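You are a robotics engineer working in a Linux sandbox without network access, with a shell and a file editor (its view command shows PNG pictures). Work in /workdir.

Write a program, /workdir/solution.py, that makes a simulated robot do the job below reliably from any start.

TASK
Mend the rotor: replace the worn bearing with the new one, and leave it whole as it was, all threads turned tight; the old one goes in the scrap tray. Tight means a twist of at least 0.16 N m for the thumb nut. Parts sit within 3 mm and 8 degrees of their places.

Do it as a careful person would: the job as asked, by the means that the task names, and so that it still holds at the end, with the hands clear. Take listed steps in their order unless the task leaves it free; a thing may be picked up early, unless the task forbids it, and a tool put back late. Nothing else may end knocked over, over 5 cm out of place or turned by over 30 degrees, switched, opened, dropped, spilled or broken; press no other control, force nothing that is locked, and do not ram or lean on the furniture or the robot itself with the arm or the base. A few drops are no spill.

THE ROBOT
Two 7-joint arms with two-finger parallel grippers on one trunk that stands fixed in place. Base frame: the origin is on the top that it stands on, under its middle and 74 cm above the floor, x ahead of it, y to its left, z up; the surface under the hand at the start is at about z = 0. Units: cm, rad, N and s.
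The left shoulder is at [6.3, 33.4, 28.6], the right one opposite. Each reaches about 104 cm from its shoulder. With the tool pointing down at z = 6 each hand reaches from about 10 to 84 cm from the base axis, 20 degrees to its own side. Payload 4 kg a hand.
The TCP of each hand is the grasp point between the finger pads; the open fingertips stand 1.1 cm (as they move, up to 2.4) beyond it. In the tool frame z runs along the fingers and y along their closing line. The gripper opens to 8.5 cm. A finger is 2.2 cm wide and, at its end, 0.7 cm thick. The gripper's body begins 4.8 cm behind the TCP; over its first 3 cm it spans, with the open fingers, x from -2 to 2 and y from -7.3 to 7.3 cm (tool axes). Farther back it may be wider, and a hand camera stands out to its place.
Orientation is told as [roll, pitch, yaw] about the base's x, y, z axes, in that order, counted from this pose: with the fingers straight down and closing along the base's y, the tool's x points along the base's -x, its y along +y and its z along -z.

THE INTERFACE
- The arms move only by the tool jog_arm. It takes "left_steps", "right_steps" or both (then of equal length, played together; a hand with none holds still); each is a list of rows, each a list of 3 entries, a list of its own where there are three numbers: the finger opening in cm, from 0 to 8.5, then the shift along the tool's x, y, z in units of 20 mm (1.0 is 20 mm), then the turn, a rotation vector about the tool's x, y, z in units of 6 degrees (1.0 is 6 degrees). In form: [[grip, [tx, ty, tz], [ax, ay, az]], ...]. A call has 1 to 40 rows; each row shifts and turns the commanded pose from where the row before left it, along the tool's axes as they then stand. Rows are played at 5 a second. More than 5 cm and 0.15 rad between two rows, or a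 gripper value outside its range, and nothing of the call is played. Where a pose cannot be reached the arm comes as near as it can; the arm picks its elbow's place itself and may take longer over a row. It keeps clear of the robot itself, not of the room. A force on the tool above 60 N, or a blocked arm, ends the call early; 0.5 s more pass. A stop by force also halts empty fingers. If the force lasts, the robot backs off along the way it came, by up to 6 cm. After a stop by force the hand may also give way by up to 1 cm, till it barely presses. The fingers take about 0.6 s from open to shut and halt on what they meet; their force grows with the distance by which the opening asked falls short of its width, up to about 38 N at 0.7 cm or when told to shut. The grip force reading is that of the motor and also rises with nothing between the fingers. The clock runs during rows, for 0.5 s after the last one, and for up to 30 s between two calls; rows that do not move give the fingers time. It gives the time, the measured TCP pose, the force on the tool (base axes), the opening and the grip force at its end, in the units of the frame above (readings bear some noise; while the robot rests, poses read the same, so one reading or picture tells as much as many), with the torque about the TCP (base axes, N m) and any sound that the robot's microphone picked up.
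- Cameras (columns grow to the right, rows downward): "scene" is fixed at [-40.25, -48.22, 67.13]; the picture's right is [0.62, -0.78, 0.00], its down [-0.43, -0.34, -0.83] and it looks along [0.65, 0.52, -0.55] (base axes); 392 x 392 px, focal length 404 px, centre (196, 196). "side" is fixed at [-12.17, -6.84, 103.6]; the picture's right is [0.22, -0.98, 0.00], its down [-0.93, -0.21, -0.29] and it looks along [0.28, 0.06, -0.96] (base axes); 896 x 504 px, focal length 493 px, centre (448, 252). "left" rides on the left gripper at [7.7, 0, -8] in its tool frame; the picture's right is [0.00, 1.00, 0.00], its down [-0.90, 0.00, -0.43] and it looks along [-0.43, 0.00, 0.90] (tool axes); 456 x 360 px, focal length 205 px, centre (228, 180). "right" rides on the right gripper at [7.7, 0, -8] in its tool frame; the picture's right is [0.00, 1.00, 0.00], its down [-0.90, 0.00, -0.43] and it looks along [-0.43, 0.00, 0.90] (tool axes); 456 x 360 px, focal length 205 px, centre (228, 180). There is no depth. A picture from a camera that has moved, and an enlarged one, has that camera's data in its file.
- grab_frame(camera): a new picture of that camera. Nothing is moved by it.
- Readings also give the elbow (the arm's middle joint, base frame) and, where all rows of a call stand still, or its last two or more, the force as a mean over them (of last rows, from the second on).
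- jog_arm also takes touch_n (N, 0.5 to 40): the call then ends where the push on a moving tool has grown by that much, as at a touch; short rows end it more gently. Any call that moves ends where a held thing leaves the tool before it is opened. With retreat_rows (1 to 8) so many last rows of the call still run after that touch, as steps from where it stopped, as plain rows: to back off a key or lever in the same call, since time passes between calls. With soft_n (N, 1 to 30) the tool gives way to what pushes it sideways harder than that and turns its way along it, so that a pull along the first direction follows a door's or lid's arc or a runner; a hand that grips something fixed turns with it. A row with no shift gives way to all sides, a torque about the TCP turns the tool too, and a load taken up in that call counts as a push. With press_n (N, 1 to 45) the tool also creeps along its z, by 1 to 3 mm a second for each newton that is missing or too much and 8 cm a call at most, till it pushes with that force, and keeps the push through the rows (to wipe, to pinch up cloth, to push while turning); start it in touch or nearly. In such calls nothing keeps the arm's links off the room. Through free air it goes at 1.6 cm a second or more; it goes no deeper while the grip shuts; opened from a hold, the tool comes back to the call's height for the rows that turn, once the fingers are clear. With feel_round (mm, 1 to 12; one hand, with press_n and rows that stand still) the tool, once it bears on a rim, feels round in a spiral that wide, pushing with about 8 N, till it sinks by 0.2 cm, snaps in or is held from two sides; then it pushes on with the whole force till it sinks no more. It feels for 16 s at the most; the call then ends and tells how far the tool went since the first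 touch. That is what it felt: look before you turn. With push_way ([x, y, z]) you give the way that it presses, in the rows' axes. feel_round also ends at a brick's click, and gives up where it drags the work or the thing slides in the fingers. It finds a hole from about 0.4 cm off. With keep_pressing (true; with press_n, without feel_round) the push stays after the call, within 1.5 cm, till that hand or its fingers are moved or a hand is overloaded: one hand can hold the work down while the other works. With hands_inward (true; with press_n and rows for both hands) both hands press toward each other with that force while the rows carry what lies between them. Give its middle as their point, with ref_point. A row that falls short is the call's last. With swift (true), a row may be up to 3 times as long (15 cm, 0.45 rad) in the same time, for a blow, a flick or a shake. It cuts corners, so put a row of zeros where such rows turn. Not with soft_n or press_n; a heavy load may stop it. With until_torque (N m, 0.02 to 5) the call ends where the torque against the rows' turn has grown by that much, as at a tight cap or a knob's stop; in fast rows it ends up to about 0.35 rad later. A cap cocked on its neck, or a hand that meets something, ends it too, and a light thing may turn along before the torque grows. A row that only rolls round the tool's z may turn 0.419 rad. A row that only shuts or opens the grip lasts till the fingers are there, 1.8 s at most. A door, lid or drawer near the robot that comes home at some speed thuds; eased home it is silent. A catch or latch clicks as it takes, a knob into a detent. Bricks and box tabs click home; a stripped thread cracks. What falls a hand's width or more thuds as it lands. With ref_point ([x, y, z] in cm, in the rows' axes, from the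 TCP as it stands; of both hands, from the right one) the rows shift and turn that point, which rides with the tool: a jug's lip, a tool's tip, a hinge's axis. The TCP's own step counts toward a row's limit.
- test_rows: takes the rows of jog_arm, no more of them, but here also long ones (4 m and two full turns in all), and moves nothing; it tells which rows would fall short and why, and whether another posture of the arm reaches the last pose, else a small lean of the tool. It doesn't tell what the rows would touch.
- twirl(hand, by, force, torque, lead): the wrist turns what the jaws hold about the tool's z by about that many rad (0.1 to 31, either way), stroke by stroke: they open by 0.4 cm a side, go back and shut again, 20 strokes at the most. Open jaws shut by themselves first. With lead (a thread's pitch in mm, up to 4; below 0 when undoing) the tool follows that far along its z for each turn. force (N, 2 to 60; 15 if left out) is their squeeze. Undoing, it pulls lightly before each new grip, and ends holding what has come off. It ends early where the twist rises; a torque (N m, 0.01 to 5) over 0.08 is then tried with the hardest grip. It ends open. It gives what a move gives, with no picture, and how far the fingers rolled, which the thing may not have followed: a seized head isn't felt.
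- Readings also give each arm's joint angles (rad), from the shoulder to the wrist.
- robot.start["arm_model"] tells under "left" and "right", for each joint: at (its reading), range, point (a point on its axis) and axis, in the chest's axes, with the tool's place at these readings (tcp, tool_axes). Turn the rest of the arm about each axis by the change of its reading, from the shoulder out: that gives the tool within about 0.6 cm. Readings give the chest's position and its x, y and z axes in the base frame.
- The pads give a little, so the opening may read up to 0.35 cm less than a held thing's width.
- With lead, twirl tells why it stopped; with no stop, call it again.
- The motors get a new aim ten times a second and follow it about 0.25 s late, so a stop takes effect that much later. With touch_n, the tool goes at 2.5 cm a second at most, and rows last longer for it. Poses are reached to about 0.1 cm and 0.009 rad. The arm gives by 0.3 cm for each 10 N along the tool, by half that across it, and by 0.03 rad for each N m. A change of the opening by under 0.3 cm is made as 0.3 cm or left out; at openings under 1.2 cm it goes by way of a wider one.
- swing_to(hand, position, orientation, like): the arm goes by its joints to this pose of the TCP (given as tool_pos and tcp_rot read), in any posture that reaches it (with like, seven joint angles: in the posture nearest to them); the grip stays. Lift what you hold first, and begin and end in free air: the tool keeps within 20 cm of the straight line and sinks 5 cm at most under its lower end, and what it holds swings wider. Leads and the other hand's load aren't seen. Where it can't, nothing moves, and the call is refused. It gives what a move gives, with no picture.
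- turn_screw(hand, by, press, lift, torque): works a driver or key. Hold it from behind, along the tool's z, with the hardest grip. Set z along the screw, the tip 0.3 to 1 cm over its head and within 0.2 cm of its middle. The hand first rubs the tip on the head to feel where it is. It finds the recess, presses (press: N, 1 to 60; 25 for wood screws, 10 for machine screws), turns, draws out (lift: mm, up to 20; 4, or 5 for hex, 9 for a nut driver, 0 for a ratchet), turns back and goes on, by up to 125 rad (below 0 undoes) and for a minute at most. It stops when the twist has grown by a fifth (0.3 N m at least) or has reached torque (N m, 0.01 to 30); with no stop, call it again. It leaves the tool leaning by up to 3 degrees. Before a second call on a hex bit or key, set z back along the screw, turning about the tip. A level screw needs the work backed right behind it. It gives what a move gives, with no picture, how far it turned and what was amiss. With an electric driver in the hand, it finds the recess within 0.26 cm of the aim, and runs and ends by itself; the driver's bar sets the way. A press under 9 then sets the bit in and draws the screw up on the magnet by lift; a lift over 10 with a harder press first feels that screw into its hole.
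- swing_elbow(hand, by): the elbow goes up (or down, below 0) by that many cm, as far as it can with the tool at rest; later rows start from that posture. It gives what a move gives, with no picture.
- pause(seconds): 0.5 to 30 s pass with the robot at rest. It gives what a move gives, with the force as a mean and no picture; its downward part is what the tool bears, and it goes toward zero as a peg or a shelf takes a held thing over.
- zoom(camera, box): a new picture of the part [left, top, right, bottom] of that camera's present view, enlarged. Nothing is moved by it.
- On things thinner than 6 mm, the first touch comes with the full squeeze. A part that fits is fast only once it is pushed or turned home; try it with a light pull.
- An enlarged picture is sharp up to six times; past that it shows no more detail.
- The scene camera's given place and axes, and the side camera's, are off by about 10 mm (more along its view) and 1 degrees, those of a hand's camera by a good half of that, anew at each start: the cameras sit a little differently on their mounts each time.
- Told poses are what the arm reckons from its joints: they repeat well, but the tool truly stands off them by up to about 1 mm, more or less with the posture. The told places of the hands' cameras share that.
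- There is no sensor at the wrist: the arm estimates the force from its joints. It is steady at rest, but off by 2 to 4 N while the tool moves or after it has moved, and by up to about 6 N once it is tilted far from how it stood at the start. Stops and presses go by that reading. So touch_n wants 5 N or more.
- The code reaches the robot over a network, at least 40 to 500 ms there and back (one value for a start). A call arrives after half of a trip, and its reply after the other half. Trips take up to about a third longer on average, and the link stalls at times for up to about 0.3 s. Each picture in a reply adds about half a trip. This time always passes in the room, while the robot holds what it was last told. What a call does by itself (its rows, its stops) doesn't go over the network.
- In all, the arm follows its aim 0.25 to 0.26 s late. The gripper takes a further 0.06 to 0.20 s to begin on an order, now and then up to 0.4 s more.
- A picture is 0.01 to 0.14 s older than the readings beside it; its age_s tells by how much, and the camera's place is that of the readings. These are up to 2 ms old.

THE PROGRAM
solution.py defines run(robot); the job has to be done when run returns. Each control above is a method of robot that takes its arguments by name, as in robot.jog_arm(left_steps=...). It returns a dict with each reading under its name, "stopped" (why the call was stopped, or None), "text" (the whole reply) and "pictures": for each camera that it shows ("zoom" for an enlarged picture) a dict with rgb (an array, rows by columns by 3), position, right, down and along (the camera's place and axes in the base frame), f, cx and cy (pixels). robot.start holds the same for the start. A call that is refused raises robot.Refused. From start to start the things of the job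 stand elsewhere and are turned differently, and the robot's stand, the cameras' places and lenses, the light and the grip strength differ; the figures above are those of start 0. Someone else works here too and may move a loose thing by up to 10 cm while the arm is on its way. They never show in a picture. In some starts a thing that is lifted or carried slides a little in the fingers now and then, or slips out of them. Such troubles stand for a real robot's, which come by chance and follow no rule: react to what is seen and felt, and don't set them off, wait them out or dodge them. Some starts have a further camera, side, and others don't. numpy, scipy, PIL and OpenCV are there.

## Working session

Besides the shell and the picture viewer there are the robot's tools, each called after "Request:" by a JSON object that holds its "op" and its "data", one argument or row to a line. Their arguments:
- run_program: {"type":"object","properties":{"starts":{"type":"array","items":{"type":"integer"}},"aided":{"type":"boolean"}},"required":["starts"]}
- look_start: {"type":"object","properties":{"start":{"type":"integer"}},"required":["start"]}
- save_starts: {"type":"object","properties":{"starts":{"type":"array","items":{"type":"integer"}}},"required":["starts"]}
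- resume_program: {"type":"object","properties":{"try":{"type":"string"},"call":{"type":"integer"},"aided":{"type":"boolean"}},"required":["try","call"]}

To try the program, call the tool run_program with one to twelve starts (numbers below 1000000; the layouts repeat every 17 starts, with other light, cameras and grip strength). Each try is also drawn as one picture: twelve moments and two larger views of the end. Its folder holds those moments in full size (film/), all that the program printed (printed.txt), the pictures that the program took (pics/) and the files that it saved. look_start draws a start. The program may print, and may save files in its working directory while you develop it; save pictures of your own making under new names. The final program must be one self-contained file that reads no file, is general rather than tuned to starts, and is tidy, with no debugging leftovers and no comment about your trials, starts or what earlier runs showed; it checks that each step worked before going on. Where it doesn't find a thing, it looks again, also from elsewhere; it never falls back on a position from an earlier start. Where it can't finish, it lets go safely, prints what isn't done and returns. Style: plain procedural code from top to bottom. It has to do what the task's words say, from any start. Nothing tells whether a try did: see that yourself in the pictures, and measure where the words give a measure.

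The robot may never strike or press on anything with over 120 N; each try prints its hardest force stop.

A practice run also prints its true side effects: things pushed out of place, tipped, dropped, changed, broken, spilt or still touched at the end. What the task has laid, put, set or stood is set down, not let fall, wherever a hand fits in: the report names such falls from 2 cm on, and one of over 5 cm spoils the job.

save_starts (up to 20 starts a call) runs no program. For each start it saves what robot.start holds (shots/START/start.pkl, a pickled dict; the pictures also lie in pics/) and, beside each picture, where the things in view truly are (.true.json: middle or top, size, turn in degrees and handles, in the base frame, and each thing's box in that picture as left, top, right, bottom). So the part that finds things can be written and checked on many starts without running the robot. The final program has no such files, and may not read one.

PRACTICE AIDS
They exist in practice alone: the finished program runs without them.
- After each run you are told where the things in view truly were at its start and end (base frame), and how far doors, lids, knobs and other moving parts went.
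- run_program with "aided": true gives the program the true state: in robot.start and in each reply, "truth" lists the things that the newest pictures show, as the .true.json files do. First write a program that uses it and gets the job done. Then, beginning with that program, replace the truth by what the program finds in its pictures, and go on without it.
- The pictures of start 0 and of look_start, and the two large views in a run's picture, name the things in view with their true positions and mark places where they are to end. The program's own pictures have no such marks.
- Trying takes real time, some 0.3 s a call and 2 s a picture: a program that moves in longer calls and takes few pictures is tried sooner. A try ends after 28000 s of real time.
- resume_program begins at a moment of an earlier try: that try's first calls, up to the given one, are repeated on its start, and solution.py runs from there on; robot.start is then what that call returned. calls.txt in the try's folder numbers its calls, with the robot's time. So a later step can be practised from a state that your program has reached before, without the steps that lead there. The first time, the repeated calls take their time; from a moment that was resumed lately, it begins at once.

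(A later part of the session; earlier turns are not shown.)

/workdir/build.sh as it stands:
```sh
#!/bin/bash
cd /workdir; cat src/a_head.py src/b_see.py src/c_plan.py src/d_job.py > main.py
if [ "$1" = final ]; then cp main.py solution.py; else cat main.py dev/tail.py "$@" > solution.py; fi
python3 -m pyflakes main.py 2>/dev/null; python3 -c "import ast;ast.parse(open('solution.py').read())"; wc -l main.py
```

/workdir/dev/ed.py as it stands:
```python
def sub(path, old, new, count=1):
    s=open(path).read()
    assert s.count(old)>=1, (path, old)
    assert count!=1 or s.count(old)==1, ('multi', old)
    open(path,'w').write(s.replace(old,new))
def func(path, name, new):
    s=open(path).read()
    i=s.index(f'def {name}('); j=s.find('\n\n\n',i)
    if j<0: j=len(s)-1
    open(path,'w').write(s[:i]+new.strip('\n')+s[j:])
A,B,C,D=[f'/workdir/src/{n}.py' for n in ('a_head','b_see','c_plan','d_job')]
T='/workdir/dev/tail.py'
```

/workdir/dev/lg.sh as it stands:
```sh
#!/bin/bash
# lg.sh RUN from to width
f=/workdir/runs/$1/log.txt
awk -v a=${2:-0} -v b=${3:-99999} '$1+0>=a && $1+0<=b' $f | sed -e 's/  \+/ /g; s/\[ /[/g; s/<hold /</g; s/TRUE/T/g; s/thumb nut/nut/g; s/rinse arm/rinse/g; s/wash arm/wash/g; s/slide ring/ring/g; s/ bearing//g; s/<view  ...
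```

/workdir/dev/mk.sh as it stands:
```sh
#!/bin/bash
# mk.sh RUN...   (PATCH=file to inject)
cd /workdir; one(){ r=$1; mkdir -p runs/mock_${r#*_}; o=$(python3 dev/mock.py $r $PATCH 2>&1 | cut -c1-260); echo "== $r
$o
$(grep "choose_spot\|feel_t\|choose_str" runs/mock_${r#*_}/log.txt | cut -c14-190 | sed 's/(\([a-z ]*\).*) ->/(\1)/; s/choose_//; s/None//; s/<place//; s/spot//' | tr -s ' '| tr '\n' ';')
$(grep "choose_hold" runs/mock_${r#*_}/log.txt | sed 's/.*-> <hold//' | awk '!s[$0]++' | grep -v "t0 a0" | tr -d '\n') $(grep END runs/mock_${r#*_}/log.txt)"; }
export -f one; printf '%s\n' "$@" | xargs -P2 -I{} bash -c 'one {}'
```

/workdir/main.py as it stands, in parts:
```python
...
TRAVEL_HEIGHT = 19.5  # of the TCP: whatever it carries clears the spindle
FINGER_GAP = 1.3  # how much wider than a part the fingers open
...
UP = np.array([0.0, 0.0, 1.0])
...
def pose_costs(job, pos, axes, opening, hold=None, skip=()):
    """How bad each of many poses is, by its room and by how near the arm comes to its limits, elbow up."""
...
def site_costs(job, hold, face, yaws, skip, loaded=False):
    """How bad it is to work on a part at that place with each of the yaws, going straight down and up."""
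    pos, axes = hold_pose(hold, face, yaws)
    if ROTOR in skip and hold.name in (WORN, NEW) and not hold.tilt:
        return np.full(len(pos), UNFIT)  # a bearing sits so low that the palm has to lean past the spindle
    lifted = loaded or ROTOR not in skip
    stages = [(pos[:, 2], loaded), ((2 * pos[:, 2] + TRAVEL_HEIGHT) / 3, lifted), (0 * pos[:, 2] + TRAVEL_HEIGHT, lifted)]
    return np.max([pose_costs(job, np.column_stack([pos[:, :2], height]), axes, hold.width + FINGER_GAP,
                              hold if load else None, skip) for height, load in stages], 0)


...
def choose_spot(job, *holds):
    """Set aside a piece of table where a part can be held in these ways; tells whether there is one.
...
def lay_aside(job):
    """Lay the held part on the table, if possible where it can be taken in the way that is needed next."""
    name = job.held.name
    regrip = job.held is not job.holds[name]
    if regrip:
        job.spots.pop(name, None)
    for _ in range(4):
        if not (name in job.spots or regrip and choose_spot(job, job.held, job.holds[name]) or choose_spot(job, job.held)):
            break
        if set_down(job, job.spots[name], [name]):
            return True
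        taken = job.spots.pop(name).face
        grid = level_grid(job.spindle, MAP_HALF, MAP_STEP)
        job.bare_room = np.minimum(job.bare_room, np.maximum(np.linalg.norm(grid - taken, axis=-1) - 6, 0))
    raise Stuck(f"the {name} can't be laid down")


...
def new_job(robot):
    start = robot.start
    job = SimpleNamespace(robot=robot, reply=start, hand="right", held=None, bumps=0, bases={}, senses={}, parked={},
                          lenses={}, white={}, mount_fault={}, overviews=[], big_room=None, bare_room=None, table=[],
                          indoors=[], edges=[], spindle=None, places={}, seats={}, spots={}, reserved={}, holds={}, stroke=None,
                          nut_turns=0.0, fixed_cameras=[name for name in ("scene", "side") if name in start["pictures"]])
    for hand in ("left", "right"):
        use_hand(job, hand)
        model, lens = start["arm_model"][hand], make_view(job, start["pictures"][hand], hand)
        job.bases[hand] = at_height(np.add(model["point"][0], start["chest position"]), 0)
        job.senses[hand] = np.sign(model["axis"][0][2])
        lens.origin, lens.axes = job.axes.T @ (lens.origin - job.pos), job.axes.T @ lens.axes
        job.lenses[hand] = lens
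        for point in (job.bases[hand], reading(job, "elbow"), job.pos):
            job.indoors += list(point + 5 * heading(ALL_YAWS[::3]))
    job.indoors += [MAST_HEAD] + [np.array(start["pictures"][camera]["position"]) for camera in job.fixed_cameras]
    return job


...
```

```bash
cd /workdir; python3 - <<'E'
import sys; sys.path.insert(0,'/workdir/dev')
from ed import *
sub(C,"""    stages = [(pos[:, 2], loaded), ((2 * pos[:, 2] + TRAVEL_HEIGHT) / 3, lifted), (0 * pos[:, 2] + TRAVEL_HEIGHT, lifted)]
    return np.max([pose_costs(job, np.column_stack([pos[:, :2], height]), axes, hold.width + FINGER_GAP,
                              hold if load else None, skip) for height, load in stages], 0)""",
"""    way_up = (TRAVEL_HEIGHT - pos[:, 2:]) * UP
    return np.max([pose_costs(job, pos + share * way_up, axes, hold.width + FINGER_GAP, hold if load else None, skip)
                   for share, load in ((0, loaded), (1 / 3, lifted), (1, lifted))], 0)""")
sub(D,"""        if not (name in job.spots or regrip and choose_spot(job, job.held, job.holds[name]) or choose_spot(job, job.held)):
            break
""","""        found = name in job.spots or regrip and choose_spot(job, job.held, job.holds[name])
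        if not (found or choose_spot(job, job.held)):
            break
""")
sub(D,"""                          indoors=[], edges=[], spindle=None, places={}, seats={}, spots={}, reserved={}, holds={}, stroke=None,
                          nut_turns=0.0, fixed_cameras=[name for name in ("scene", "side") if name in start["pictures"]])
""","""                          indoors=[], edges=[], spindle=None, places={}, seats={}, spots={}, reserved={}, holds={},
                          stroke=None, nut_turns=0.0)
    job.fixed_cameras = [camera for camera in ("scene", "side") if camera in start["pictures"]]
""")
E
./build.sh; awk 'length>120{print FILENAME": "FNR": "length}' src/*.py; export OMP_NUM_THREADS=1; time dev/mk.sh 015_start3 014_start9 015_start12 014_start0 015_start13 015_start16 2>&1 | cut -c1-400
```

```text
1473 main.py
== 014_start9
The rotor is mended and the worn bearing lies in the scrap tray.
{'out': ((5.5), 339, [[21.0, 29.0], [28.0, 6.0]]), 'swings': 8, 'flip': (0), 'limit': 0, 'stray': 18, 'swdev': (1.1), 'rej': 0, 'n': 2034, 'room': ((1.5), 348), 'mast': ((14.8), 429)}
 strokes() <hold thumb nut t0 a0 s0> [-184.37 35.63]; feel_table() False ; feel_table() False ; feel_table() True ; () True [ 27.21 -25.95 2.6 ] 90.0>; feel_table() False ; feel_table() False ; () True [ 21.21 -21.95 2. ] 270.0>; feel_table() False ; feel_table() True ; () True [27.21 -3.95 1.7 ] 0.0>; () True [ 11.21 -19.95 0.8 ] 0.0>; feel_table() True ; () True [27.21 2.05 2. ] 0.0>;
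 wash arm t0 a3.8 s180>  worn bearing t-30 a0 s0>  new bearing t-30 a0 s0>   513.9 #449  END real 14 cpu 14
== 015_start3
The rotor is mended and the worn bearing lies in the scrap tray.
{'out': ((7.0), 319, [[9.0, 39.0], [10.0, 15.0]]), 'swings': 44, 'flip': (18), 'limit': 0, 'stray': 12, 'swdev': (2.7), 'rej': 0, 'n': 1608, 'room': ((0.5), 26), 'mast': ((11.1), 24)}
 strokes() <hold thumb nut t-40 a0 s0> [-185.57 -105.57]; feel_table() ; feel_table() ; () True [14.48 13.08 2.6 ] 75.0>; feel_table() True ; () True [ 42.48 -36.92 2. ] 105.0>; () True [ 30.48 -16.92 1.7 ] 0.0>; feel_table() ; feel_table() ; feel_table() ; feel_table() ; () True [ 28.48 -10.92 0.8 ] 0.0>; feel_table() ; () True [ 34.48 -20.92 2. ] 0.0>;
 wash arm t-18 a3.6 s0>  rinse arm t-30 a0 s202>  slide ring t-40 a0 s0>  spacer t-40 a0 s0>  worn bearing t-40 a0 s0>  new bearing t-40 a0 s0>  thumb nut t-40 a0 s0>   570.8 #470  END real 35 cpu 35
== 014_start0
The rotor is mended and the worn bearing lies in the scrap tray.
{'out': ((5.4), 320, [[2.0, 36.0], [26.0, 25.0]]), 'swings': 6, 'flip': (0), 'limit': 0, 'stray': 9, 'swdev': (1.4), 'rej': 0, 'n': 1936, 'room': ((1.5), 294), 'mast': ((11.7), 47)}
 strokes() <hold thumb nut t0 a0 s0> [-194.33 25.67]; feel_table() True ; () True [25.78 1.01 2.6 ] 75.0>; feel_table() True ; () True [ 27.78 -20.99 2. ] 255.0>; () True [ 19.78 -24.99 1.7 ] 0.0>; feel_table() True ; () True [ 33.78 -26.99 0.8 ] 0.0>; () True [ 21.78 -18.99 2. ] 0.0>;
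 wash arm t0 a-3.8 s180>  worn bearing t-30 a0 s0>  new bearing t-30 a0 s0>   474.8 #403  END real 14 cpu 14
== 015_start12
The rotor is mended and the worn bearing lies in the scrap tray.
{'out': ((11.3), 421, [[14.0, -40.0], [-3.0, -19.0]]), 'swings': 17, 'flip': (0), 'limit': 0, 'stray': 13, 'swdev': (1.5), 'rej': 2, 'n': 1936, 'room': ((-0.8), 261), 'mast': ((7.6), 382)}
 strokes() <hold thumb nut t0 a0 s0> [ 92.89 252.89]; () True [23.46 15.81 2.6 ] 30.0>; () True [19.46 33.81 2. ] 120.0>; () True [17.46 19.81 1.7 ] 0.0>; feel_table() ; feel_table() True ; () True [-6.54 25.81 0.8 ] 0.0>; feel_table() ; feel_table() True ; () True [-24.54 -10.19 2. ] 0.0>; () True [-20.54 -4.19 1.2 ] 0.0>;
 wash arm t0 a3.8 s0>  worn bearing t-30 a0 s0>  new bearing t-30 a0 s0>   535.3 #468  END real 49 cpu 49
== 015_start13
The rotor is mended and the worn bearing lies in the scrap tray.
{'out': ((2.7), 55, [[6.0, 40.0], [15.0, 16.0]]), 'swings': 7, 'flip': (0), 'limit': 0, 'stray': 11, 'swdev': (1.6), 'rej': 0, 'n': 1931, 'room': ((1.5), 297), 'mast': ((10.8), 374)}
 strokes() <hold thumb nut t0 a0 s0> [-193.3 26.7]; feel_table() True ; () True [29.88 -4.12 2.6 ] 90.0>; () True [21.88 -2.12 2. ] 270.0>; feel_table() True ; () True [ 29.88 -26.12 1.7 ] 0.0>; () True [ 23.88 -28.12 0.8 ] 0.0>; () True [ 1.88 -14.12 2. ] 0.0>;
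 wash arm t0 a4.8 s180>  worn bearing t-30 a0 s0>  new bearing t-30 a0 s0>   474.6 #397  END real 14 cpu 15
== 015_start16
The rotor is mended and the worn bearing lies in the scrap tray.
{'out': ((0.6), 482, [[-5.0, 8.0], [-8.0, -21.0]]), 'swings': 8, 'flip': (0), 'limit': 0, 'stray': 15, 'swdev': (1.1), 'rej': 0, 'n': 2161, 'room': ((1.5), 393), 'mast': ((4.7), 475)}
 strokes() <hold thumb nut t0 a0 s0> [-193.67 26.33]; feel_table() False ; feel_table() False ; feel_table() False ; feel_table() False ; feel_table() False ; feel_table() False ; feel_table() False ; feel_table() False ; feel_table() True ; () True [ 22.22 -23.04 2.6 ] 90.0>; feel_table() False ; feel_table() True ; () True [22.22 4.96 2. ] 300.0>; () True [20.22 -1.04 1.7 ] 0.0>; feel_table() Tr
 wash arm t0 a-3.8 s180>  worn bearing t-30 a0 s0>  new bearing t-30 a0 s0>   552.5 #485  END real 20 cpu 21
real	1m25.046s
user	2m26.363s
sys	0m2.086s
```

```bash
cd /workdir; cp -r src dev/src_019
```

```text
(no output)
```

Request:
{"op": "run_program", "data": {
  "starts": [72,73,74,75,76,77,78,79,80,81,84,88]
}}

```text
start 72: the program ran to its end; ended at 783 s after 483 calls; force stops 0; side effects: none; picture: runs/019_start72/film.png
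truly, at the start (base frame, cm): new bearing middle [5.0, -15.3, 0.6], turned -54.0 degrees; wash arm middle [9.8, -5.0, 6.0], turned -90.0 degrees; slide ring middle [9.8, -5.0, 9.7], turned -90.0 degrees; rinse arm middle [9.8, -5.0, 11.3], turned -65.0 degrees; thumb nut middle [9.8, -5.0, 13.1], turned -90.0 degrees; scrap tray top [21.3, 28.0, 0.4], turned -79.0 degrees; leaflet middle [48.3, -3.0, 13.3], turned -90.0 degrees; scrap tray middle [21.3, 28.0, 1.3], turned -79.0 degrees
truly, at the end (base frame, cm): new bearing middle [9.9, -5.0, 4.1], turned -69.0 degrees; wash arm middle [9.8, -5.0, 6.0], turned -90.0 degrees; spacer middle [9.7, -5.0, 8.3], turned -105.0 degrees; slide ring middle [9.8, -5.0, 9.7], turned -1.0 degrees; rinse arm middle [9.8, -5.0, 11.3], turned -65.0 degrees; thumb nut middle [9.8, -5.0, 13.1], turned 41.0 degrees; worn bearing middle [21.2, 27.8, 1.0], turned -166.0 degrees; scrap tray top [21.3, 28.0, 0.4], turned -79.0 degrees; scrap tray middle [21.3, 28.0, 1.3], turned -79.0 degrees; leaflet middle [48.3, -3.0, 13.3], turned -90.0 degrees
The rotor is mended and the worn bearing lies in the scrap tray.

start 73: the program ran to its end; ended at 819 s after 499 calls; force stops 0; side effects: none; picture: runs/019_start73/film.png
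truly, at the start (base frame, cm): new bearing middle [32.3, -21.4, 0.6], turned -148.0 degrees; wash arm middle [9.8, -5.0, 6.0], turned -90.0 degrees; slide ring middle [9.8, -5.0, 9.7], turned -90.0 degrees; rinse arm middle [9.8, -5.0, 11.3], turned -65.0 degrees; thumb nut middle [9.8, -5.0, 13.1], turned -90.0 degrees; scrap tray top [25.0, 20.1, 0.4], turned -58.0 degrees; leaflet middle [50.2, -0.7, 13.3], turned -91.0 degrees; lid middle [50.3, -55.0, 10.6], turned -84.0 degrees; scrap tray middle [25.0, 20.1, 1.3], turned -58.0 degrees; soda crystals tub middle [50.3, -55.0, 5.4], turned -84.0 degrees
truly, at the end (base frame, cm): new bearing middle [9.7, -5.1, 4.1], turned 47.0 degrees; wash arm middle [9.8, -4.9, 6.0], turned -90.0 degrees; spacer middle [9.8, -5.1, 8.3], turned -135.0 degrees; slide ring middle [9.9, -5.0, 9.7], turned -60.0 degrees; rinse arm middle [9.8, -5.0, 11.3], turned -65.0 degrees; thumb nut middle [9.8, -5.0, 13.1], turned -36.0 degrees; worn bearing middle [24.9, 20.1, 1.0], turned 135.0 degrees; scrap tray top [25.0, 20.1, 0.4], turned -58.0 degrees; scrap tray middle [25.0, 20.1, 1.3], turned -58.0 degrees
The rotor is mended and the worn bearing lies in the scrap tray.

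start 74: the program ran to its end; ended at 939 s after 578 calls; force stops 0; side effects: none; picture: runs/019_start74/film.png
truly, at the start (base frame, cm): new bearing middle [-0.2, 9.5, 0.6], turned -90.0 degrees; wash arm middle [15.2, 10.0, 6.0], turned 90.0 degrees; spacer middle [15.2, 10.0, 8.3], turned 90.0 degrees; slide ring middle [15.2, 10.0, 9.7], turned 90.0 degrees; rinse arm middle [15.2, 10.0, 11.3], turned 115.0 degrees; thumb nut middle [15.2, 10.0, 13.1], turned 90.0 degrees; worn bearing middle [15.2, 10.0, 4.1], turned 90.0 degrees; scrap tray top [4.2, -15.8, 0.4], turned 101.0 degrees
truly, at the end (base frame, cm): new bearing middle [15.3, 10.1, 4.1], turned -135.0 degrees; wash arm middle [15.2, 10.1, 6.0], turned 90.0 degrees; spacer middle [15.1, 10.0, 8.3], turned 30.0 degrees; slide ring middle [15.1, 10.0, 9.7], turned 120.0 degrees; rinse arm middle [15.2, 10.0, 11.3], turned 115.0 degrees; thumb nut middle [15.2, 10.0, 13.1], turned 128.0 degrees; worn bearing middle [4.3, -15.9, 1.0], turned 165.0 degrees; scrap tray top [4.2, -15.8, 0.4], turned 101.0 degrees; scrap tray middle [4.2, -15.8, 1.3], turned 101.0 degrees; leaflet middle [-22.6, -2.5, 13.3], turned 78.0 degrees
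The rotor is mended and the worn bearing lies in the scrap tray.

start 75: the program ran to its end; ended at 763 s after 519 calls; force stops 0; side effects: none; picture: runs/019_start75/film.png
truly, at the start (base frame, cm): new bearing middle [27.5, -18.5, 0.6], turned 72.0 degrees; wash arm middle [9.8, 5.0, 6.0], turned -90.0 degrees; spacer middle [9.8, 5.0, 8.3], turned -90.0 degrees; slide ring middle [9.8, 5.0, 9.7], turned -90.0 degrees; rinse arm middle [9.8, 5.0, 11.3], turned -65.0 degrees; thumb nut middle [9.8, 5.0, 13.1], turned -90.0 degrees; scrap tray top [23.6, 25.1, 0.4], turned -127.0 degrees; leaflet middle [50.0, -6.7, 13.3], turned -97.0 degrees; scrap tray middle [23.6, 25.1, 1.3], turned -127.0 degrees
truly, at the end (base frame, cm): new bearing middle [9.9, 5.0, 4.1], turned -64.0 degrees; wash arm middle [9.8, 5.0, 6.0], turned -90.0 degrees; spacer middle [9.8, 5.0, 8.3], turned 33.0 degrees; slide ring middle [9.9, 5.0, 9.7], turned -102.0 degrees; rinse arm middle [9.8, 5.0, 11.3], turned -65.0 degrees; thumb nut middle [9.8, 5.0, 13.1], turned 29.0 degrees; worn bearing middle [24.0, 25.1, 1.0], turned -150.0 degrees; scrap tray top [23.6, 25.1, 0.4], turned -127.0 degrees; scrap tray middle [23.6, 25.1, 1.3], turned -127.0 degrees; leaflet middle [50.0, -6.7, 13.3], turned -97.0 degrees
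The slide ring has slipped from the fingers.
The rotor is mended and the worn bearing lies in the scrap tray.

start 76: the program ran to its end; ended at 891 s after 534 calls; force stops 0; side effects: none; picture: runs/019_start76/film.png
truly, at the start (base frame, cm): new bearing middle [18.6, -20.7, 0.6], turned -161.0 degrees; wash arm middle [9.8, -5.0, 6.0], turned -90.0 degrees; slide ring middle [9.8, -5.0, 9.7], turned -90.0 degrees; rinse arm middle [9.8, -5.0, 11.3], turned -65.0 degrees; thumb nut middle [9.8, -5.0, 13.1], turned -90.0 degrees; scrap tray top [22.1, 17.8, 0.4], turned -95.0 degrees; leaflet middle [52.1, 6.9, 13.3], turned -91.0 degrees; scrap tray middle [22.1, 17.8, 1.3], turned -95.0 degrees; lid middle [50.3, -55.0, 10.6], turned -84.0 degrees; soda crystals tub middle [50.3, -55.0, 5.4], turned -84.0 degrees
truly, at the end (base frame, cm): new bearing middle [9.9, -4.9, 4.1], turned 49.0 degrees; wash arm middle [9.8, -5.0, 6.0], turned -90.0 degrees; spacer middle [9.8, -5.0, 8.3], turned -75.0 degrees; slide ring middle [9.8, -4.9, 9.7], turned -90.0 degrees; rinse arm middle [9.8, -4.9, 11.3], turned -65.0 degrees; thumb nut middle [9.8, -5.0, 13.1], turned 41.0 degrees; worn bearing middle [22.0, 17.7, 1.0], turned 158.0 degrees; scrap tray top [22.0, 17.8, 0.4], turned -95.0 degrees; scrap tray middle [22.0, 17.8, 1.3], turned -95.0 degrees
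The rotor is mended and the worn bearing lies in the scrap tray.

start 77: the program ran to its end; ended at 749 s after 501 calls; force stops 0; side effects: none; picture: runs/019_start77/film.png
truly, at the start (base frame, cm): new bearing middle [11.2, -11.4, 0.6], turned -117.0 degrees; wash arm middle [15.2, 0.0, 6.0], turned 90.0 degrees; slide ring middle [15.2, 0.0, 9.7], turned 90.0 degrees; rinse arm middle [15.2, 0.0, 11.3], turned 115.0 degrees; thumb nut middle [15.2, 0.0, 13.1], turned 90.0 degrees; scrap tray top [0.4, -15.9, 0.4], turned 83.0 degrees
truly, at the end (base frame, cm): new bearing middle [15.2, 0.0, 4.1], turned -119.0 degrees; wash arm middle [15.2, -0.1, 6.0], turned 91.0 degrees; spacer middle [15.1, 0.0, 8.3], turned 15.0 degrees; slide ring middle [15.1, 0.0, 9.7], turned 90.0 degrees; rinse arm middle [15.2, 0.0, 11.3], turned 115.0 degrees; thumb nut middle [15.2, 0.0, 13.1], turned -180.0 degrees; worn bearing middle [0.4, -15.8, 1.0], turned 60.0 degrees; scrap tray top [0.4, -15.9, 0.4], turned 83.0 degrees; scrap tray middle [0.4, -15.9, 1.3], turned 83.0 degrees; leaflet middle [-17.2, 1.2, 13.3], turned 89.0 degrees
The rotor is mended and the worn bearing lies in the scrap tray.

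start 78: the program ran to its end; ended at 792 s after 475 calls; force stops 0; side effects: none; picture: runs/019_start78/film.png
truly, at the start (base frame, cm): new bearing middle [22.9, 1.5, 0.6], turned 103.0 degrees; wash arm middle [9.8, 5.0, 6.0], turned -90.0 degrees; spacer middle [9.8, 5.0, 8.3], turned -90.0 degrees; slide ring middle [9.8, 5.0, 9.7], turned -90.0 degrees; rinse arm middle [9.8, 5.0, 11.3], turned -65.0 degrees; thumb nut middle [9.8, 5.0, 13.1], turned -90.0 degrees; scrap tray top [26.1, 31.1, 0.4], turned -128.0 degrees; leaflet middle [49.8, 9.3, 13.3], turned -91.0 degrees; scrap tray middle [26.1, 31.1, 1.3], turned -128.0 degrees
truly, at the end (base frame, cm): new bearing middle [9.9, 5.0, 4.1], turned -32.0 degrees; wash arm middle [9.8, 5.1, 6.0], turned -90.0 degrees; spacer middle [9.8, 5.1, 8.3], turned -165.0 degrees; slide ring middle [9.7, 5.0, 9.7], turned -90.0 degrees; rinse arm middle [9.8, 5.0, 11.3], turned -65.0 degrees; thumb nut middle [9.8, 5.0, 13.1], turned 11.0 degrees; worn bearing middle [26.3, 31.0, 1.0], turned -168.0 degrees; scrap tray top [26.1, 31.1, 0.4], turned -128.0 degrees; scrap tray middle [26.1, 31.1, 1.3], turned -128.0 degrees; leaflet middle [49.8, 9.3, 13.3], turned -91.0 degrees
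The rotor is mended and the worn bearing lies in the scrap tray.

start 79: the program ran to its end; ended at 709 s after 463 calls; force stops 0; side effects: none; picture: runs/019_start79/film.png
truly, at the start (base frame, cm): new bearing middle [30.7, -11.8, 0.6], turned 0.0 degrees; wash arm middle [9.8, -5.0, 6.0], turned -90.0 degrees; spacer middle [9.8, -5.0, 8.3], turned -90.0 degrees; slide ring middle [9.8, -5.0, 9.7], turned -90.0 degrees; rinse arm middle [9.8, -5.0, 11.3], turned -65.0 degrees; thumb nut middle [9.8, -5.0, 13.1], turned -90.0 degrees; scrap tray top [19.1, 25.0, 0.4], turned -124.0 degrees; leaflet middle [50.5, -9.5, 13.3], turned -95.0 degrees; scrap tray middle [19.1, 25.0, 1.3], turned -124.0 degrees
truly, at the end (base frame, cm): new bearing middle [9.8, -5.1, 4.1], turned 150.0 degrees; wash arm middle [9.8, -5.1, 6.0], turned -90.0 degrees; spacer middle [9.7, -5.0, 8.3], turned -45.0 degrees; slide ring middle [9.8, -5.0, 9.7], turned -105.0 degrees; rinse arm middle [9.8, -5.1, 11.3], turned -65.0 degrees; thumb nut middle [9.8, -5.0, 13.1], turned -48.0 degrees; worn bearing middle [19.3, 24.6, 1.0], turned -165.0 degrees; scrap tray top [19.1, 25.0, 0.4], turned -124.0 degrees; scrap tray middle [19.1, 25.0, 1.3], turned -124.0 degrees
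The rotor is mended and the worn bearing lies in the scrap tray.

start 80: the program ran to its end; ended at 966 s after 628 calls; force stops 0; side effects: none; picture: runs/019_start80/film.png
truly, at the start (base frame, cm): new bearing middle [3.5, -8.3, 0.6], turned 48.0 degrees; wash arm middle [3.4, 17.8, 6.0], turned -135.0 degrees; slide ring middle [3.4, 17.8, 9.7], turned -146.0 degrees; rinse arm middle [3.4, 17.8, 11.3], turned -133.0 degrees; thumb nut middle [3.4, 17.8, 13.1], turned -135.0 degrees; scrap tray top [31.6, 32.6, 0.4], turned -149.0 degrees; leaflet middle [36.5, 1.2, 13.3], turned -147.0 degrees; scrap tray middle [31.6, 32.6, 1.3], turned -149.0 degrees
truly, at the end (base frame, cm): new bearing middle [3.4, 17.8, 4.1], turned 108.0 degrees; wash arm middle [3.3, 17.8, 6.0], turned -134.0 degrees; spacer middle [3.3, 17.8, 8.3], turned -75.0 degrees; slide ring middle [3.5, 17.8, 9.7], turned -87.0 degrees; rinse arm middle [3.4, 17.9, 11.3], turned -134.0 degrees; thumb nut middle [3.4, 17.8, 13.1], turned 62.0 degrees; worn bearing middle [31.6, 32.5, 1.0], turned 90.0 degrees; scrap tray top [31.7, 32.6, 0.4], turned -149.0 degrees; leaflet middle [36.5, 1.2, 13.3], turned -147.0 degrees; scrap tray middle [31.7, 32.6, 1.3], turned -149.0 degrees
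The rotor is mended and the worn bearing lies in the scrap tray.

start 81: the program ran to its end; ended at 593 s after 372 calls; force stops 0; side effects: none; picture: runs/019_start81/film.png
truly, at the start (base frame, cm): new bearing middle [22.0, -21.3, 0.6], turned 120.0 degrees; wash arm middle [9.8, 0.0, 6.0], turned -90.0 degrees; slide ring middle [9.8, 0.0, 9.7], turned -90.0 degrees; rinse arm middle [9.8, 0.0, 11.3], turned -65.0 degrees; thumb nut middle [9.8, 0.0, 13.1], turned -90.0 degrees; scrap tray top [28.7, 26.5, 0.4], turned -66.0 degrees; leaflet middle [50.5, -7.4, 13.3], turned -89.0 degrees; scrap tray middle [28.7, 26.5, 1.3], turned -66.0 degrees; lid middle [50.3, -50.0, 10.6], turned -84.0 degrees
truly, at the end (base frame, cm): new bearing middle [22.0, -21.3, 0.6], turned 120.0 degrees; wash arm middle [9.9, 0.0, 6.0], turned -89.0 degrees; spacer middle [-4.2, 20.2, 1.0], turned -90.0 degrees; slide ring middle [11.8, 20.1, 0.4], turned -44.0 degrees; rinse arm middle [21.8, 2.1, 1.3], turned -60.0 degrees; thumb nut middle [3.9, 18.1, 0.9], turned -108.0 degrees; scrap tray top [28.7, 26.5, 0.4], turned -66.0 degrees
Stopped: the hand can't get at the wash arm.
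Not done: take off the wash arm; put the worn bearing in the scrap tray; fit the new bearing; fit the wash arm; fit the spacer; fit the slide ring; fit the rinse arm; start the thumb nut; tighten the thumb nut; check the rotor.

start 84: the program ran to its end; ended at 770 s after 539 calls; force stops 0; side effects: none; picture: runs/019_start84/film.png
truly, at the start (base frame, cm): new bearing middle [14.8, 6.6, 0.6], turned -117.0 degrees; wash arm middle [10.2, -5.0, 6.0], turned 90.0 degrees; spacer middle [10.2, -5.0, 8.3], turned 90.0 degrees; slide ring middle [10.2, -5.0, 9.7], turned 90.0 degrees; rinse arm middle [10.2, -5.0, 11.3], turned 115.0 degrees; thumb nut middle [10.2, -5.0, 13.1], turned 90.0 degrees; worn bearing middle [10.2, -5.0, 4.1], turned 90.0 degrees; scrap tray top [3.1, -19.3, 0.4], turned 85.0 degrees
truly, at the end (base frame, cm): new bearing middle [10.2, -5.1, 4.1], turned -117.0 degrees; wash arm middle [10.2, -4.9, 6.0], turned 90.0 degrees; spacer middle [10.2, -5.1, 8.3], turned 89.0 degrees; slide ring middle [10.1, -5.1, 9.7], turned 119.0 degrees; rinse arm middle [10.2, -5.1, 11.3], turned 112.0 degrees; thumb nut middle [10.2, -5.0, 13.1], turned -155.0 degrees; worn bearing middle [3.2, -19.5, 1.0], turned 75.0 degrees; scrap tray top [3.1, -19.3, 0.4], turned 85.0 degrees; scrap tray middle [3.1, -19.3, 1.3], turned 85.0 degrees; leaflet middle [-18.5, 7.3, 13.3], turned 99.0 degrees
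The rotor is mended and the worn bearing lies in the scrap tray.

start 88: the program ran to its end; ended at 1089 s after 693 calls; force stops 0; side effects: none; picture: runs/019_start88/film.png
truly, at the start (base frame, cm): new bearing middle [33.2, -32.7, 0.6], turned -62.0 degrees; wash arm middle [10.5, -24.9, 6.0], turned -45.0 degrees; spacer middle [10.5, -24.9, 8.3], turned -45.0 degrees; slide ring middle [10.5, -24.9, 9.7], turned -45.0 degrees; rinse arm middle [10.5, -24.9, 11.3], turned -20.0 degrees; thumb nut middle [10.5, -24.9, 13.1], turned -45.0 degrees; scrap tray top [16.9, -10.1, 0.4], turned 177.0 degrees; leaflet middle [43.7, -6.2, 13.3], turned -51.0 degrees; lid middle [74.5, -31.6, 10.6], turned -39.0 degrees
truly, at the end (base frame, cm): new bearing middle [10.4, -24.9, 4.1], turned -153.0 degrees; wash arm middle [10.4, -25.0, 6.0], turned -45.0 degrees; spacer middle [10.4, -24.9, 8.3], turned -45.0 degrees; slide ring middle [10.5, -25.0, 9.7], turned -59.0 degrees; rinse arm middle [10.4, -24.8, 11.3], turned -19.0 degrees; thumb nut middle [10.5, -24.9, 13.7], turned 56.0 degrees; worn bearing middle [16.7, -9.8, 1.0], turned -150.0 degrees; scrap tray top [16.9, -10.1, 0.4], turned 177.0 degrees; scrap tray middle [16.9, -10.1, 1.3], turned 177.0 degrees; leaflet middle [43.7, -6.2, 13.3], turned -51.0 degrees
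Stopped: the nut isn't seen down on its seat.
Not done: check the rotor.
```

```bash
cd /workdir; dev/lg.sh 019_start81 0 99999 200 | grep -v "fit_camera\|turn_hand\|nut_is_free\|let_go\|grip(" | awk '$1+0>380' | head -150
```

```text
 382.0 #239 end lay_aside -> True 
 382.0 #239 carry(rinse, lay_aside)
 382.0 #239 take(rinse)
 382.0 #239 pick(rinse)
 382.0 #240 approach(<rinse t0 a0 s180>, [9.85 0.01 12.1 ], [115.5], [rotor]) -> 115.50 q=[1.67 0.57 0.09 1.45 -0.06 1.13 0.79]
 382.0 #240 choose_hold(rinse, <place [9.85 0.01 12.1 ] -64.5>, [rotor]) -> <rinse t0 a0 s180> 
 385.9 #243 approach(<rinse t0 a0 s180>, [9.85 0.01 12.1 ], [115.5], [rotor], 3.20) -> 115.50 q=[1.61 0.26 0.2 2.1 -0.07 0.78 0.64]
 385.9 #244 arm_yaw([<view right>], rinse, [9.85 0.01 12.1 ], -64.50, 12) -> -64.50 
 395.7 #248 end pick -> True 
 395.7 #248 lay_aside()
 400.1 #251 approach(<rinse t0 a0 s180>, [21.85 2.01 2], [480.], [rinse], 3.30) -> 480.00 q=[1.29 0.57 0.2 2.05 -0.2 0.55 1.15]
 404.5 #253 lower(2.77) -> 0.01 p=[21.86 2.03 2.78] F=[-0.4 -0.2 0.7] M=[0.08 -0.16 0.15] w=3.38 g=37.0 
 408.8 #255 end lay_aside -> True 
 408.8 #255 carry(ring, lay_aside)
 408.8 #255 take(ring)
 408.8 #255 pick(ring)
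 408.8 #256 approach(<ring t0 a0 s0>, [9.85 0.01 10.1 ], all, [rotor]) -> 0.00 q=[1.34 0.31 0.25 1.89 -0.09 0.96 1.05]
 408.8 #256 choose_hold(ring, <place [9.85 0.01 10.1 ] 0.0>, [rotor]) -> <ring t0 a0 s0> 
 416.3 #260 approach(<ring t0 a0 s0>, [9.85 0.01 10.1 ], all, [rotor], 3.20) -> 0.00 q=[1.89 0.31 0.55 2.13 -0.23 0.76 -1.2 ]
 425.7 #264 end pick -> True 
 425.7 #264 lay_aside()
 430.8 #267 approach(<ring t0 a0 s0>, [11.85 20.01 0.8 ], all, [ring], 3.30) -> 45.00 q=[1.64 0.81 0.31 1.52 -0.3 0.86 -0.43]
 435.2 #269 lower(2.37) -> 0.03 p=[11.79 20.06 2.4 ] F=[-1. 0.6 2.6] M=[-0.06 -0.1 0.23] w=4.0 g=36.9 
 439.6 #271 end lay_aside -> True 
 439.6 #271 carry(spacer, lay_aside)
 439.6 #271 take(spacer)
 439.6 #271 pick(spacer)
 439.6 #272 approach(<spacer t0 a0 s0>, [9.85 0.01 9.3 ], all, [rotor]) -> 0.00 q=[1.65 0.63 0.33 1.36 -0.21 1.19 -0.51]
 439.6 #272 choose_hold(spacer, <place [9.85 0.01 9.3 ] 0.0>, [rotor]) -> <spacer t0 a0 s0> 
 445.1 #275 approach(<spacer t0 a0 s0>, [9.85 0.01 9.3 ], all, [rotor], 3.20) -> 0.00 q=[1.88 0.34 0.54 2.15 -0.26 0.71 -1.17]
 454.6 #279 end pick -> True 
 454.6 #279 lay_aside()
 460.6 #282 elbow [-3.6, -9.19, 61.91] -> [1.98, -8.29, 62.42] dp [-0.01 0.04 0.05] dt 2.3 [1.98 0.65 0.4 1.34 -0.26 1.21 -1.56] [1.75 0.64 -0. 1.32 -0. 1.19 -1.76] []
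 462.2 #283 approach(<spacer t0 a0 s0>, [-4.15 20.01 2], all, [spacer], 3.30) -> 0.00 q=[1.76 0.8 0. 1.48 0. 0.86 -1.76]
 466.7 #285 lower(2.98) -> 0.04 p=[-4.15 20.17 3.02] F=[-0.2 -2.5 3] M=[0.37 0.14 0.16] w=2.66 g=37.3 
 470.2 #287 end lay_aside -> True 
 470.2 #287 carry(wash, lay_aside)
 470.2 #287 take(wash)
 470.2 #287 pick(wash)
 470.2 #288 approach(<wash t0 a4.8 s0>, [9.85 0.01 7.3 ], [90.], [rotor]) -> 90.00 q=[1.76 0.63 0. 1.33 0. 1.17 -1.76]
 470.2 #288 choose_hold(wash, <place [9.85 0.01 7.3 ] 90.0>, [rotor]) -> <wash t0 a4.8 s0> 
 477.3 #292 approach(<wash t0 a4.8 s0>, [9.85 0.01 7.3 ], [90.], [rotor], 3.20) -> 90.00 q=[1.16 0.33 -0.33 2.29 0.2 0.55 -0.08]
 477.3 #293 arm_yaw([<view right>], wash, [9.85 0.01 7.3 ], 90.00, 12) -> 90.50 
 491.9 #300 lower(7.48) -> 0.06 p=[9.88 -4.8 7.54] F=[-1.3 -2.3 -0.1] M=[0.25 -0.02 0.16] w=3.24 g=37.1 
 493.2 #301 end pick -> False 
 493.2 #301 pick(wash)
 495.9 #303 approach(<wash t0 a4.8 s0>, [9.85 0.01 7.3 ], [90.68], [rotor]) -> 90.68 q=[1.04 0.12 -0.42 2.15 0.06 0.88 0.09]
 495.9 #303 choose_hold(wash, <place [9.85 0.01 7.3 ] 90.7>, [rotor]) -> <wash t0 a4.8 s0> 
 499.1 #306 approach(<wash t0 a4.8 s0>, [9.85 0.01 7.3 ], [90.68], [rotor], 3.20) -> 90.68 q=[1.12 0.33 -0.37 2.3 0.22 0.55 -0.08]
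 499.1 #307 arm_yaw([<view right>], wash, [9.85 0.01 7.3 ], 90.68, 12) -> 91.18 
 514.6 #314 lower(7.48) -> 0.01 p=[9.93 -4.87 7.49] F=[0. -2.3 -0.7] M=[0.24 0.07 0.24] w=3.24 g=35.8 
 515.9 #315 end pick -> False 
 515.9 #315 locate(wash, [[9.85 0.01 7.3 ]], 90.68)
 520.7 #320 find_face(wash, [9.85 0.01 2.6 ], 13) 
 525.0 #324 find_face(wash, [9.85 0.01 2.6 ], 13) 
 530.0 #330 find_face(wash, [11.93 -2.18 2.6 ], 22) -> [11.46 19.31 2.6 ] 
 535.8 #334 find_face(wash, [31.99 -2.09 2.6 ], 22) -> [44.21 -18.53 2.6 ] 
 535.8 #334 arm_yaw([<view right>], wash, [44.21 -18.53 2.6 ], 90.68) -> 110.18 
 544.0 #339 find_face(wash, [44.21 -18.53 2.6 ], 13) 
 549.2 #343 find_face(wash, [44.21 -18.53 2.6 ], 13) 
 555.9 #348 find_face(wash, [17.37 15.83 2.6 ], 22) -> [12.38 20.1 2.6 ] 
 561.8 #352 find_face(wash, [-2.25 15.28 2.6 ], 22) -> [11.36 20.27 2.6 ] 
 567.5 #356 find_face(wash, [8.65 -14.21 2.6 ], 22) 
 572.6 #359 elbow [7.59, -43.81, 69.21] -> [10.7, -42.31, 69.29] dp [-0.01 -0.02 0.03] dt 1.8 [1.67 -0.26 -0.3 1.95 -0.06 1.45 -2.22] [1.99 -0.25 -0.08 1.96 -0.01 1.44 -2.32] []
 575.2 #362 find_face(wash, [-2.98 -16.55 2.6 ], 22) -> [-11.45 5.22 2.6 ] 
 575.2 #362 arm_yaw([<view right>], wash, [-11.45 5.22 2.6 ], 90.68) -> 170.18 
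 586.4 #368 find_face(wash, [-11.45 5.22 2.6 ], 13) -> [-9.19 -2.23 2.6 ] 
 586.4 #368 arm_yaw([<view right>], wash, [-9.19 -2.23 2.6 ], 90.68) -> 90.18 
 586.4 #368 pick(wash)
 586.4 #368 approach(<wash t-18 a3.6 s0>, [-9.19 -2.23 2.6 ], [90.18], [wash]) q=[1.36 0.43 -0.09 1.64 -0.39 1.27 2.11]
 592.4 #372 approach(<wash t-18 a3.6 s0>, [-9.19 -2.23 2.6 ], [90.18], [wash]) q=[1.22 0.11 -0.05 1.94 -0.43 1.26 2.04]
 592.4 #372 approach(<wash t15 a-3.6 s180>, [-9.19 -2.23 2.6 ], [270.18], [wash]) q=[1.22 0.11 -0.05 1.94 -0.43 1.26 2.04]
 592.4 #372 approach(<wash t0 a-3.8 s180>, [-9.19 -2.23 2.6 ], [270.18], [wash]) q=[1.22 0.11 -0.05 1.94 -0.43 1.26 2.04]
 592.4 #372 approach(<wash t-25 a3.4 s0>, [-9.19 -2.23 2.6 ], [90.18], [wash]) q=[1.22 0.11 -0.05 1.94 -0.43 1.26 2.04]
 592.4 #372 approach(<wash t-30 a0 s0>, [-9.19 -2.23 2.6 ], [90.18], [wash]) q=[1.22 0.11 -0.05 1.94 -0.43 1.26 2.04]
 592.4 #372 approach(<wash t0 a4.8 s0>, [-9.19 -2.23 2.6 ], [90.18], [wash]) q=[1.22 0.11 -0.05 1.94 -0.43 1.26 2.04]
 592.4 #372 approach(<wash t-25 a3.4 s180>, [-9.19 -2.23 2.6 ], [270.18], [wash]) q=[1.22 0.11 -0.05 1.94 -0.43 1.26 2.04]
 592.4 #372 approach(<wash t-40 a3.6 s180>, [-9.19 -2.23 2.6 ], [270.18], [wash]) q=[1.22 0.11 -0.05 1.94 -0.43 1.26 2.04]
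 592.4 #372 approach(<wash t-18 a3.6 s180>, [-9.19 -2.23 2.6 ], [270.18], [wash]) q=[1.22 0.11 -0.05 1.94 -0.43 1.26 2.04]
 592.4 #372 approach(<wash t15 a-3.6 s0>, [-9.19 -2.23 2.6 ], [90.18], [wash]) q=[1.22 0.11 -0.05 1.94 -0.43 1.26 2.04]
 592.4 #372 approach(<wash t0 a3.8 s0>, [-9.19 -2.23 2.6 ], [90.18], [wash]) q=[1.22 0.11 -0.05 1.94 -0.43 1.26 2.04]
 592.4 #372 approach(<wash t-40 a0 s180>, [-9.19 -2.23 2.6 ], [270.18], [wash]) q=[1.22 0.11 -0.05 1.94 -0.43 1.26 2.04]
 592.4 #372 approach(<wash t-30 a0 s180>, [-9.19 -2.23 2.6 ], [270.18], [wash]) q=[1.22 0.11 -0.05 1.94 -0.43 1.26 2.04]
 592.4 #372 approach(<wash t-40 a0 s0>, [-9.19 -2.23 2.6 ], [90.18], [wash]) q=[1.22 0.11 -0.05 1.94 -0.43 1.26 2.04]
 592.4 #372 approach(<wash t0 a3.8 s180>, [-9.19 -2.23 2.6 ], [270.18], [wash]) q=[1.22 0.11 -0.05 1.94 -0.43 1.26 2.04]
 592.4 #372 approach(<wash t0 a-3.8 s0>, [-9.19 -2.23 2.6 ], [90.18], [wash]) q=[1.22 0.11 -0.05 1.94 -0.43 1.26 2.04]
 592.4 #372 approach(<wash t0 a4.8 s180>, [-9.19 -2.23 2.6 ], [270.18], [wash]) q=[1.22 0.11 -0.05 1.94 -0.43 1.26 2.04]
 592.4 #372 approach(<wash t-40 a3.6 s0>, [-9.19 -2.23 2.6 ], [90.18], [wash]) q=[1.22 0.11 -0.05 1.94 -0.43 1.26 2.04]
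 592.4 #372 END real 1755 cpu 22
 592.4 #372 nut 
 592.4 #372 rinse 
 592.4 #372 ring 
 592.4 #372 spacer 
 592.4 #372 wash 
 592.4 #372 worn 
 592.4 #372 new 
 592.4 #372 scrap tray 
```

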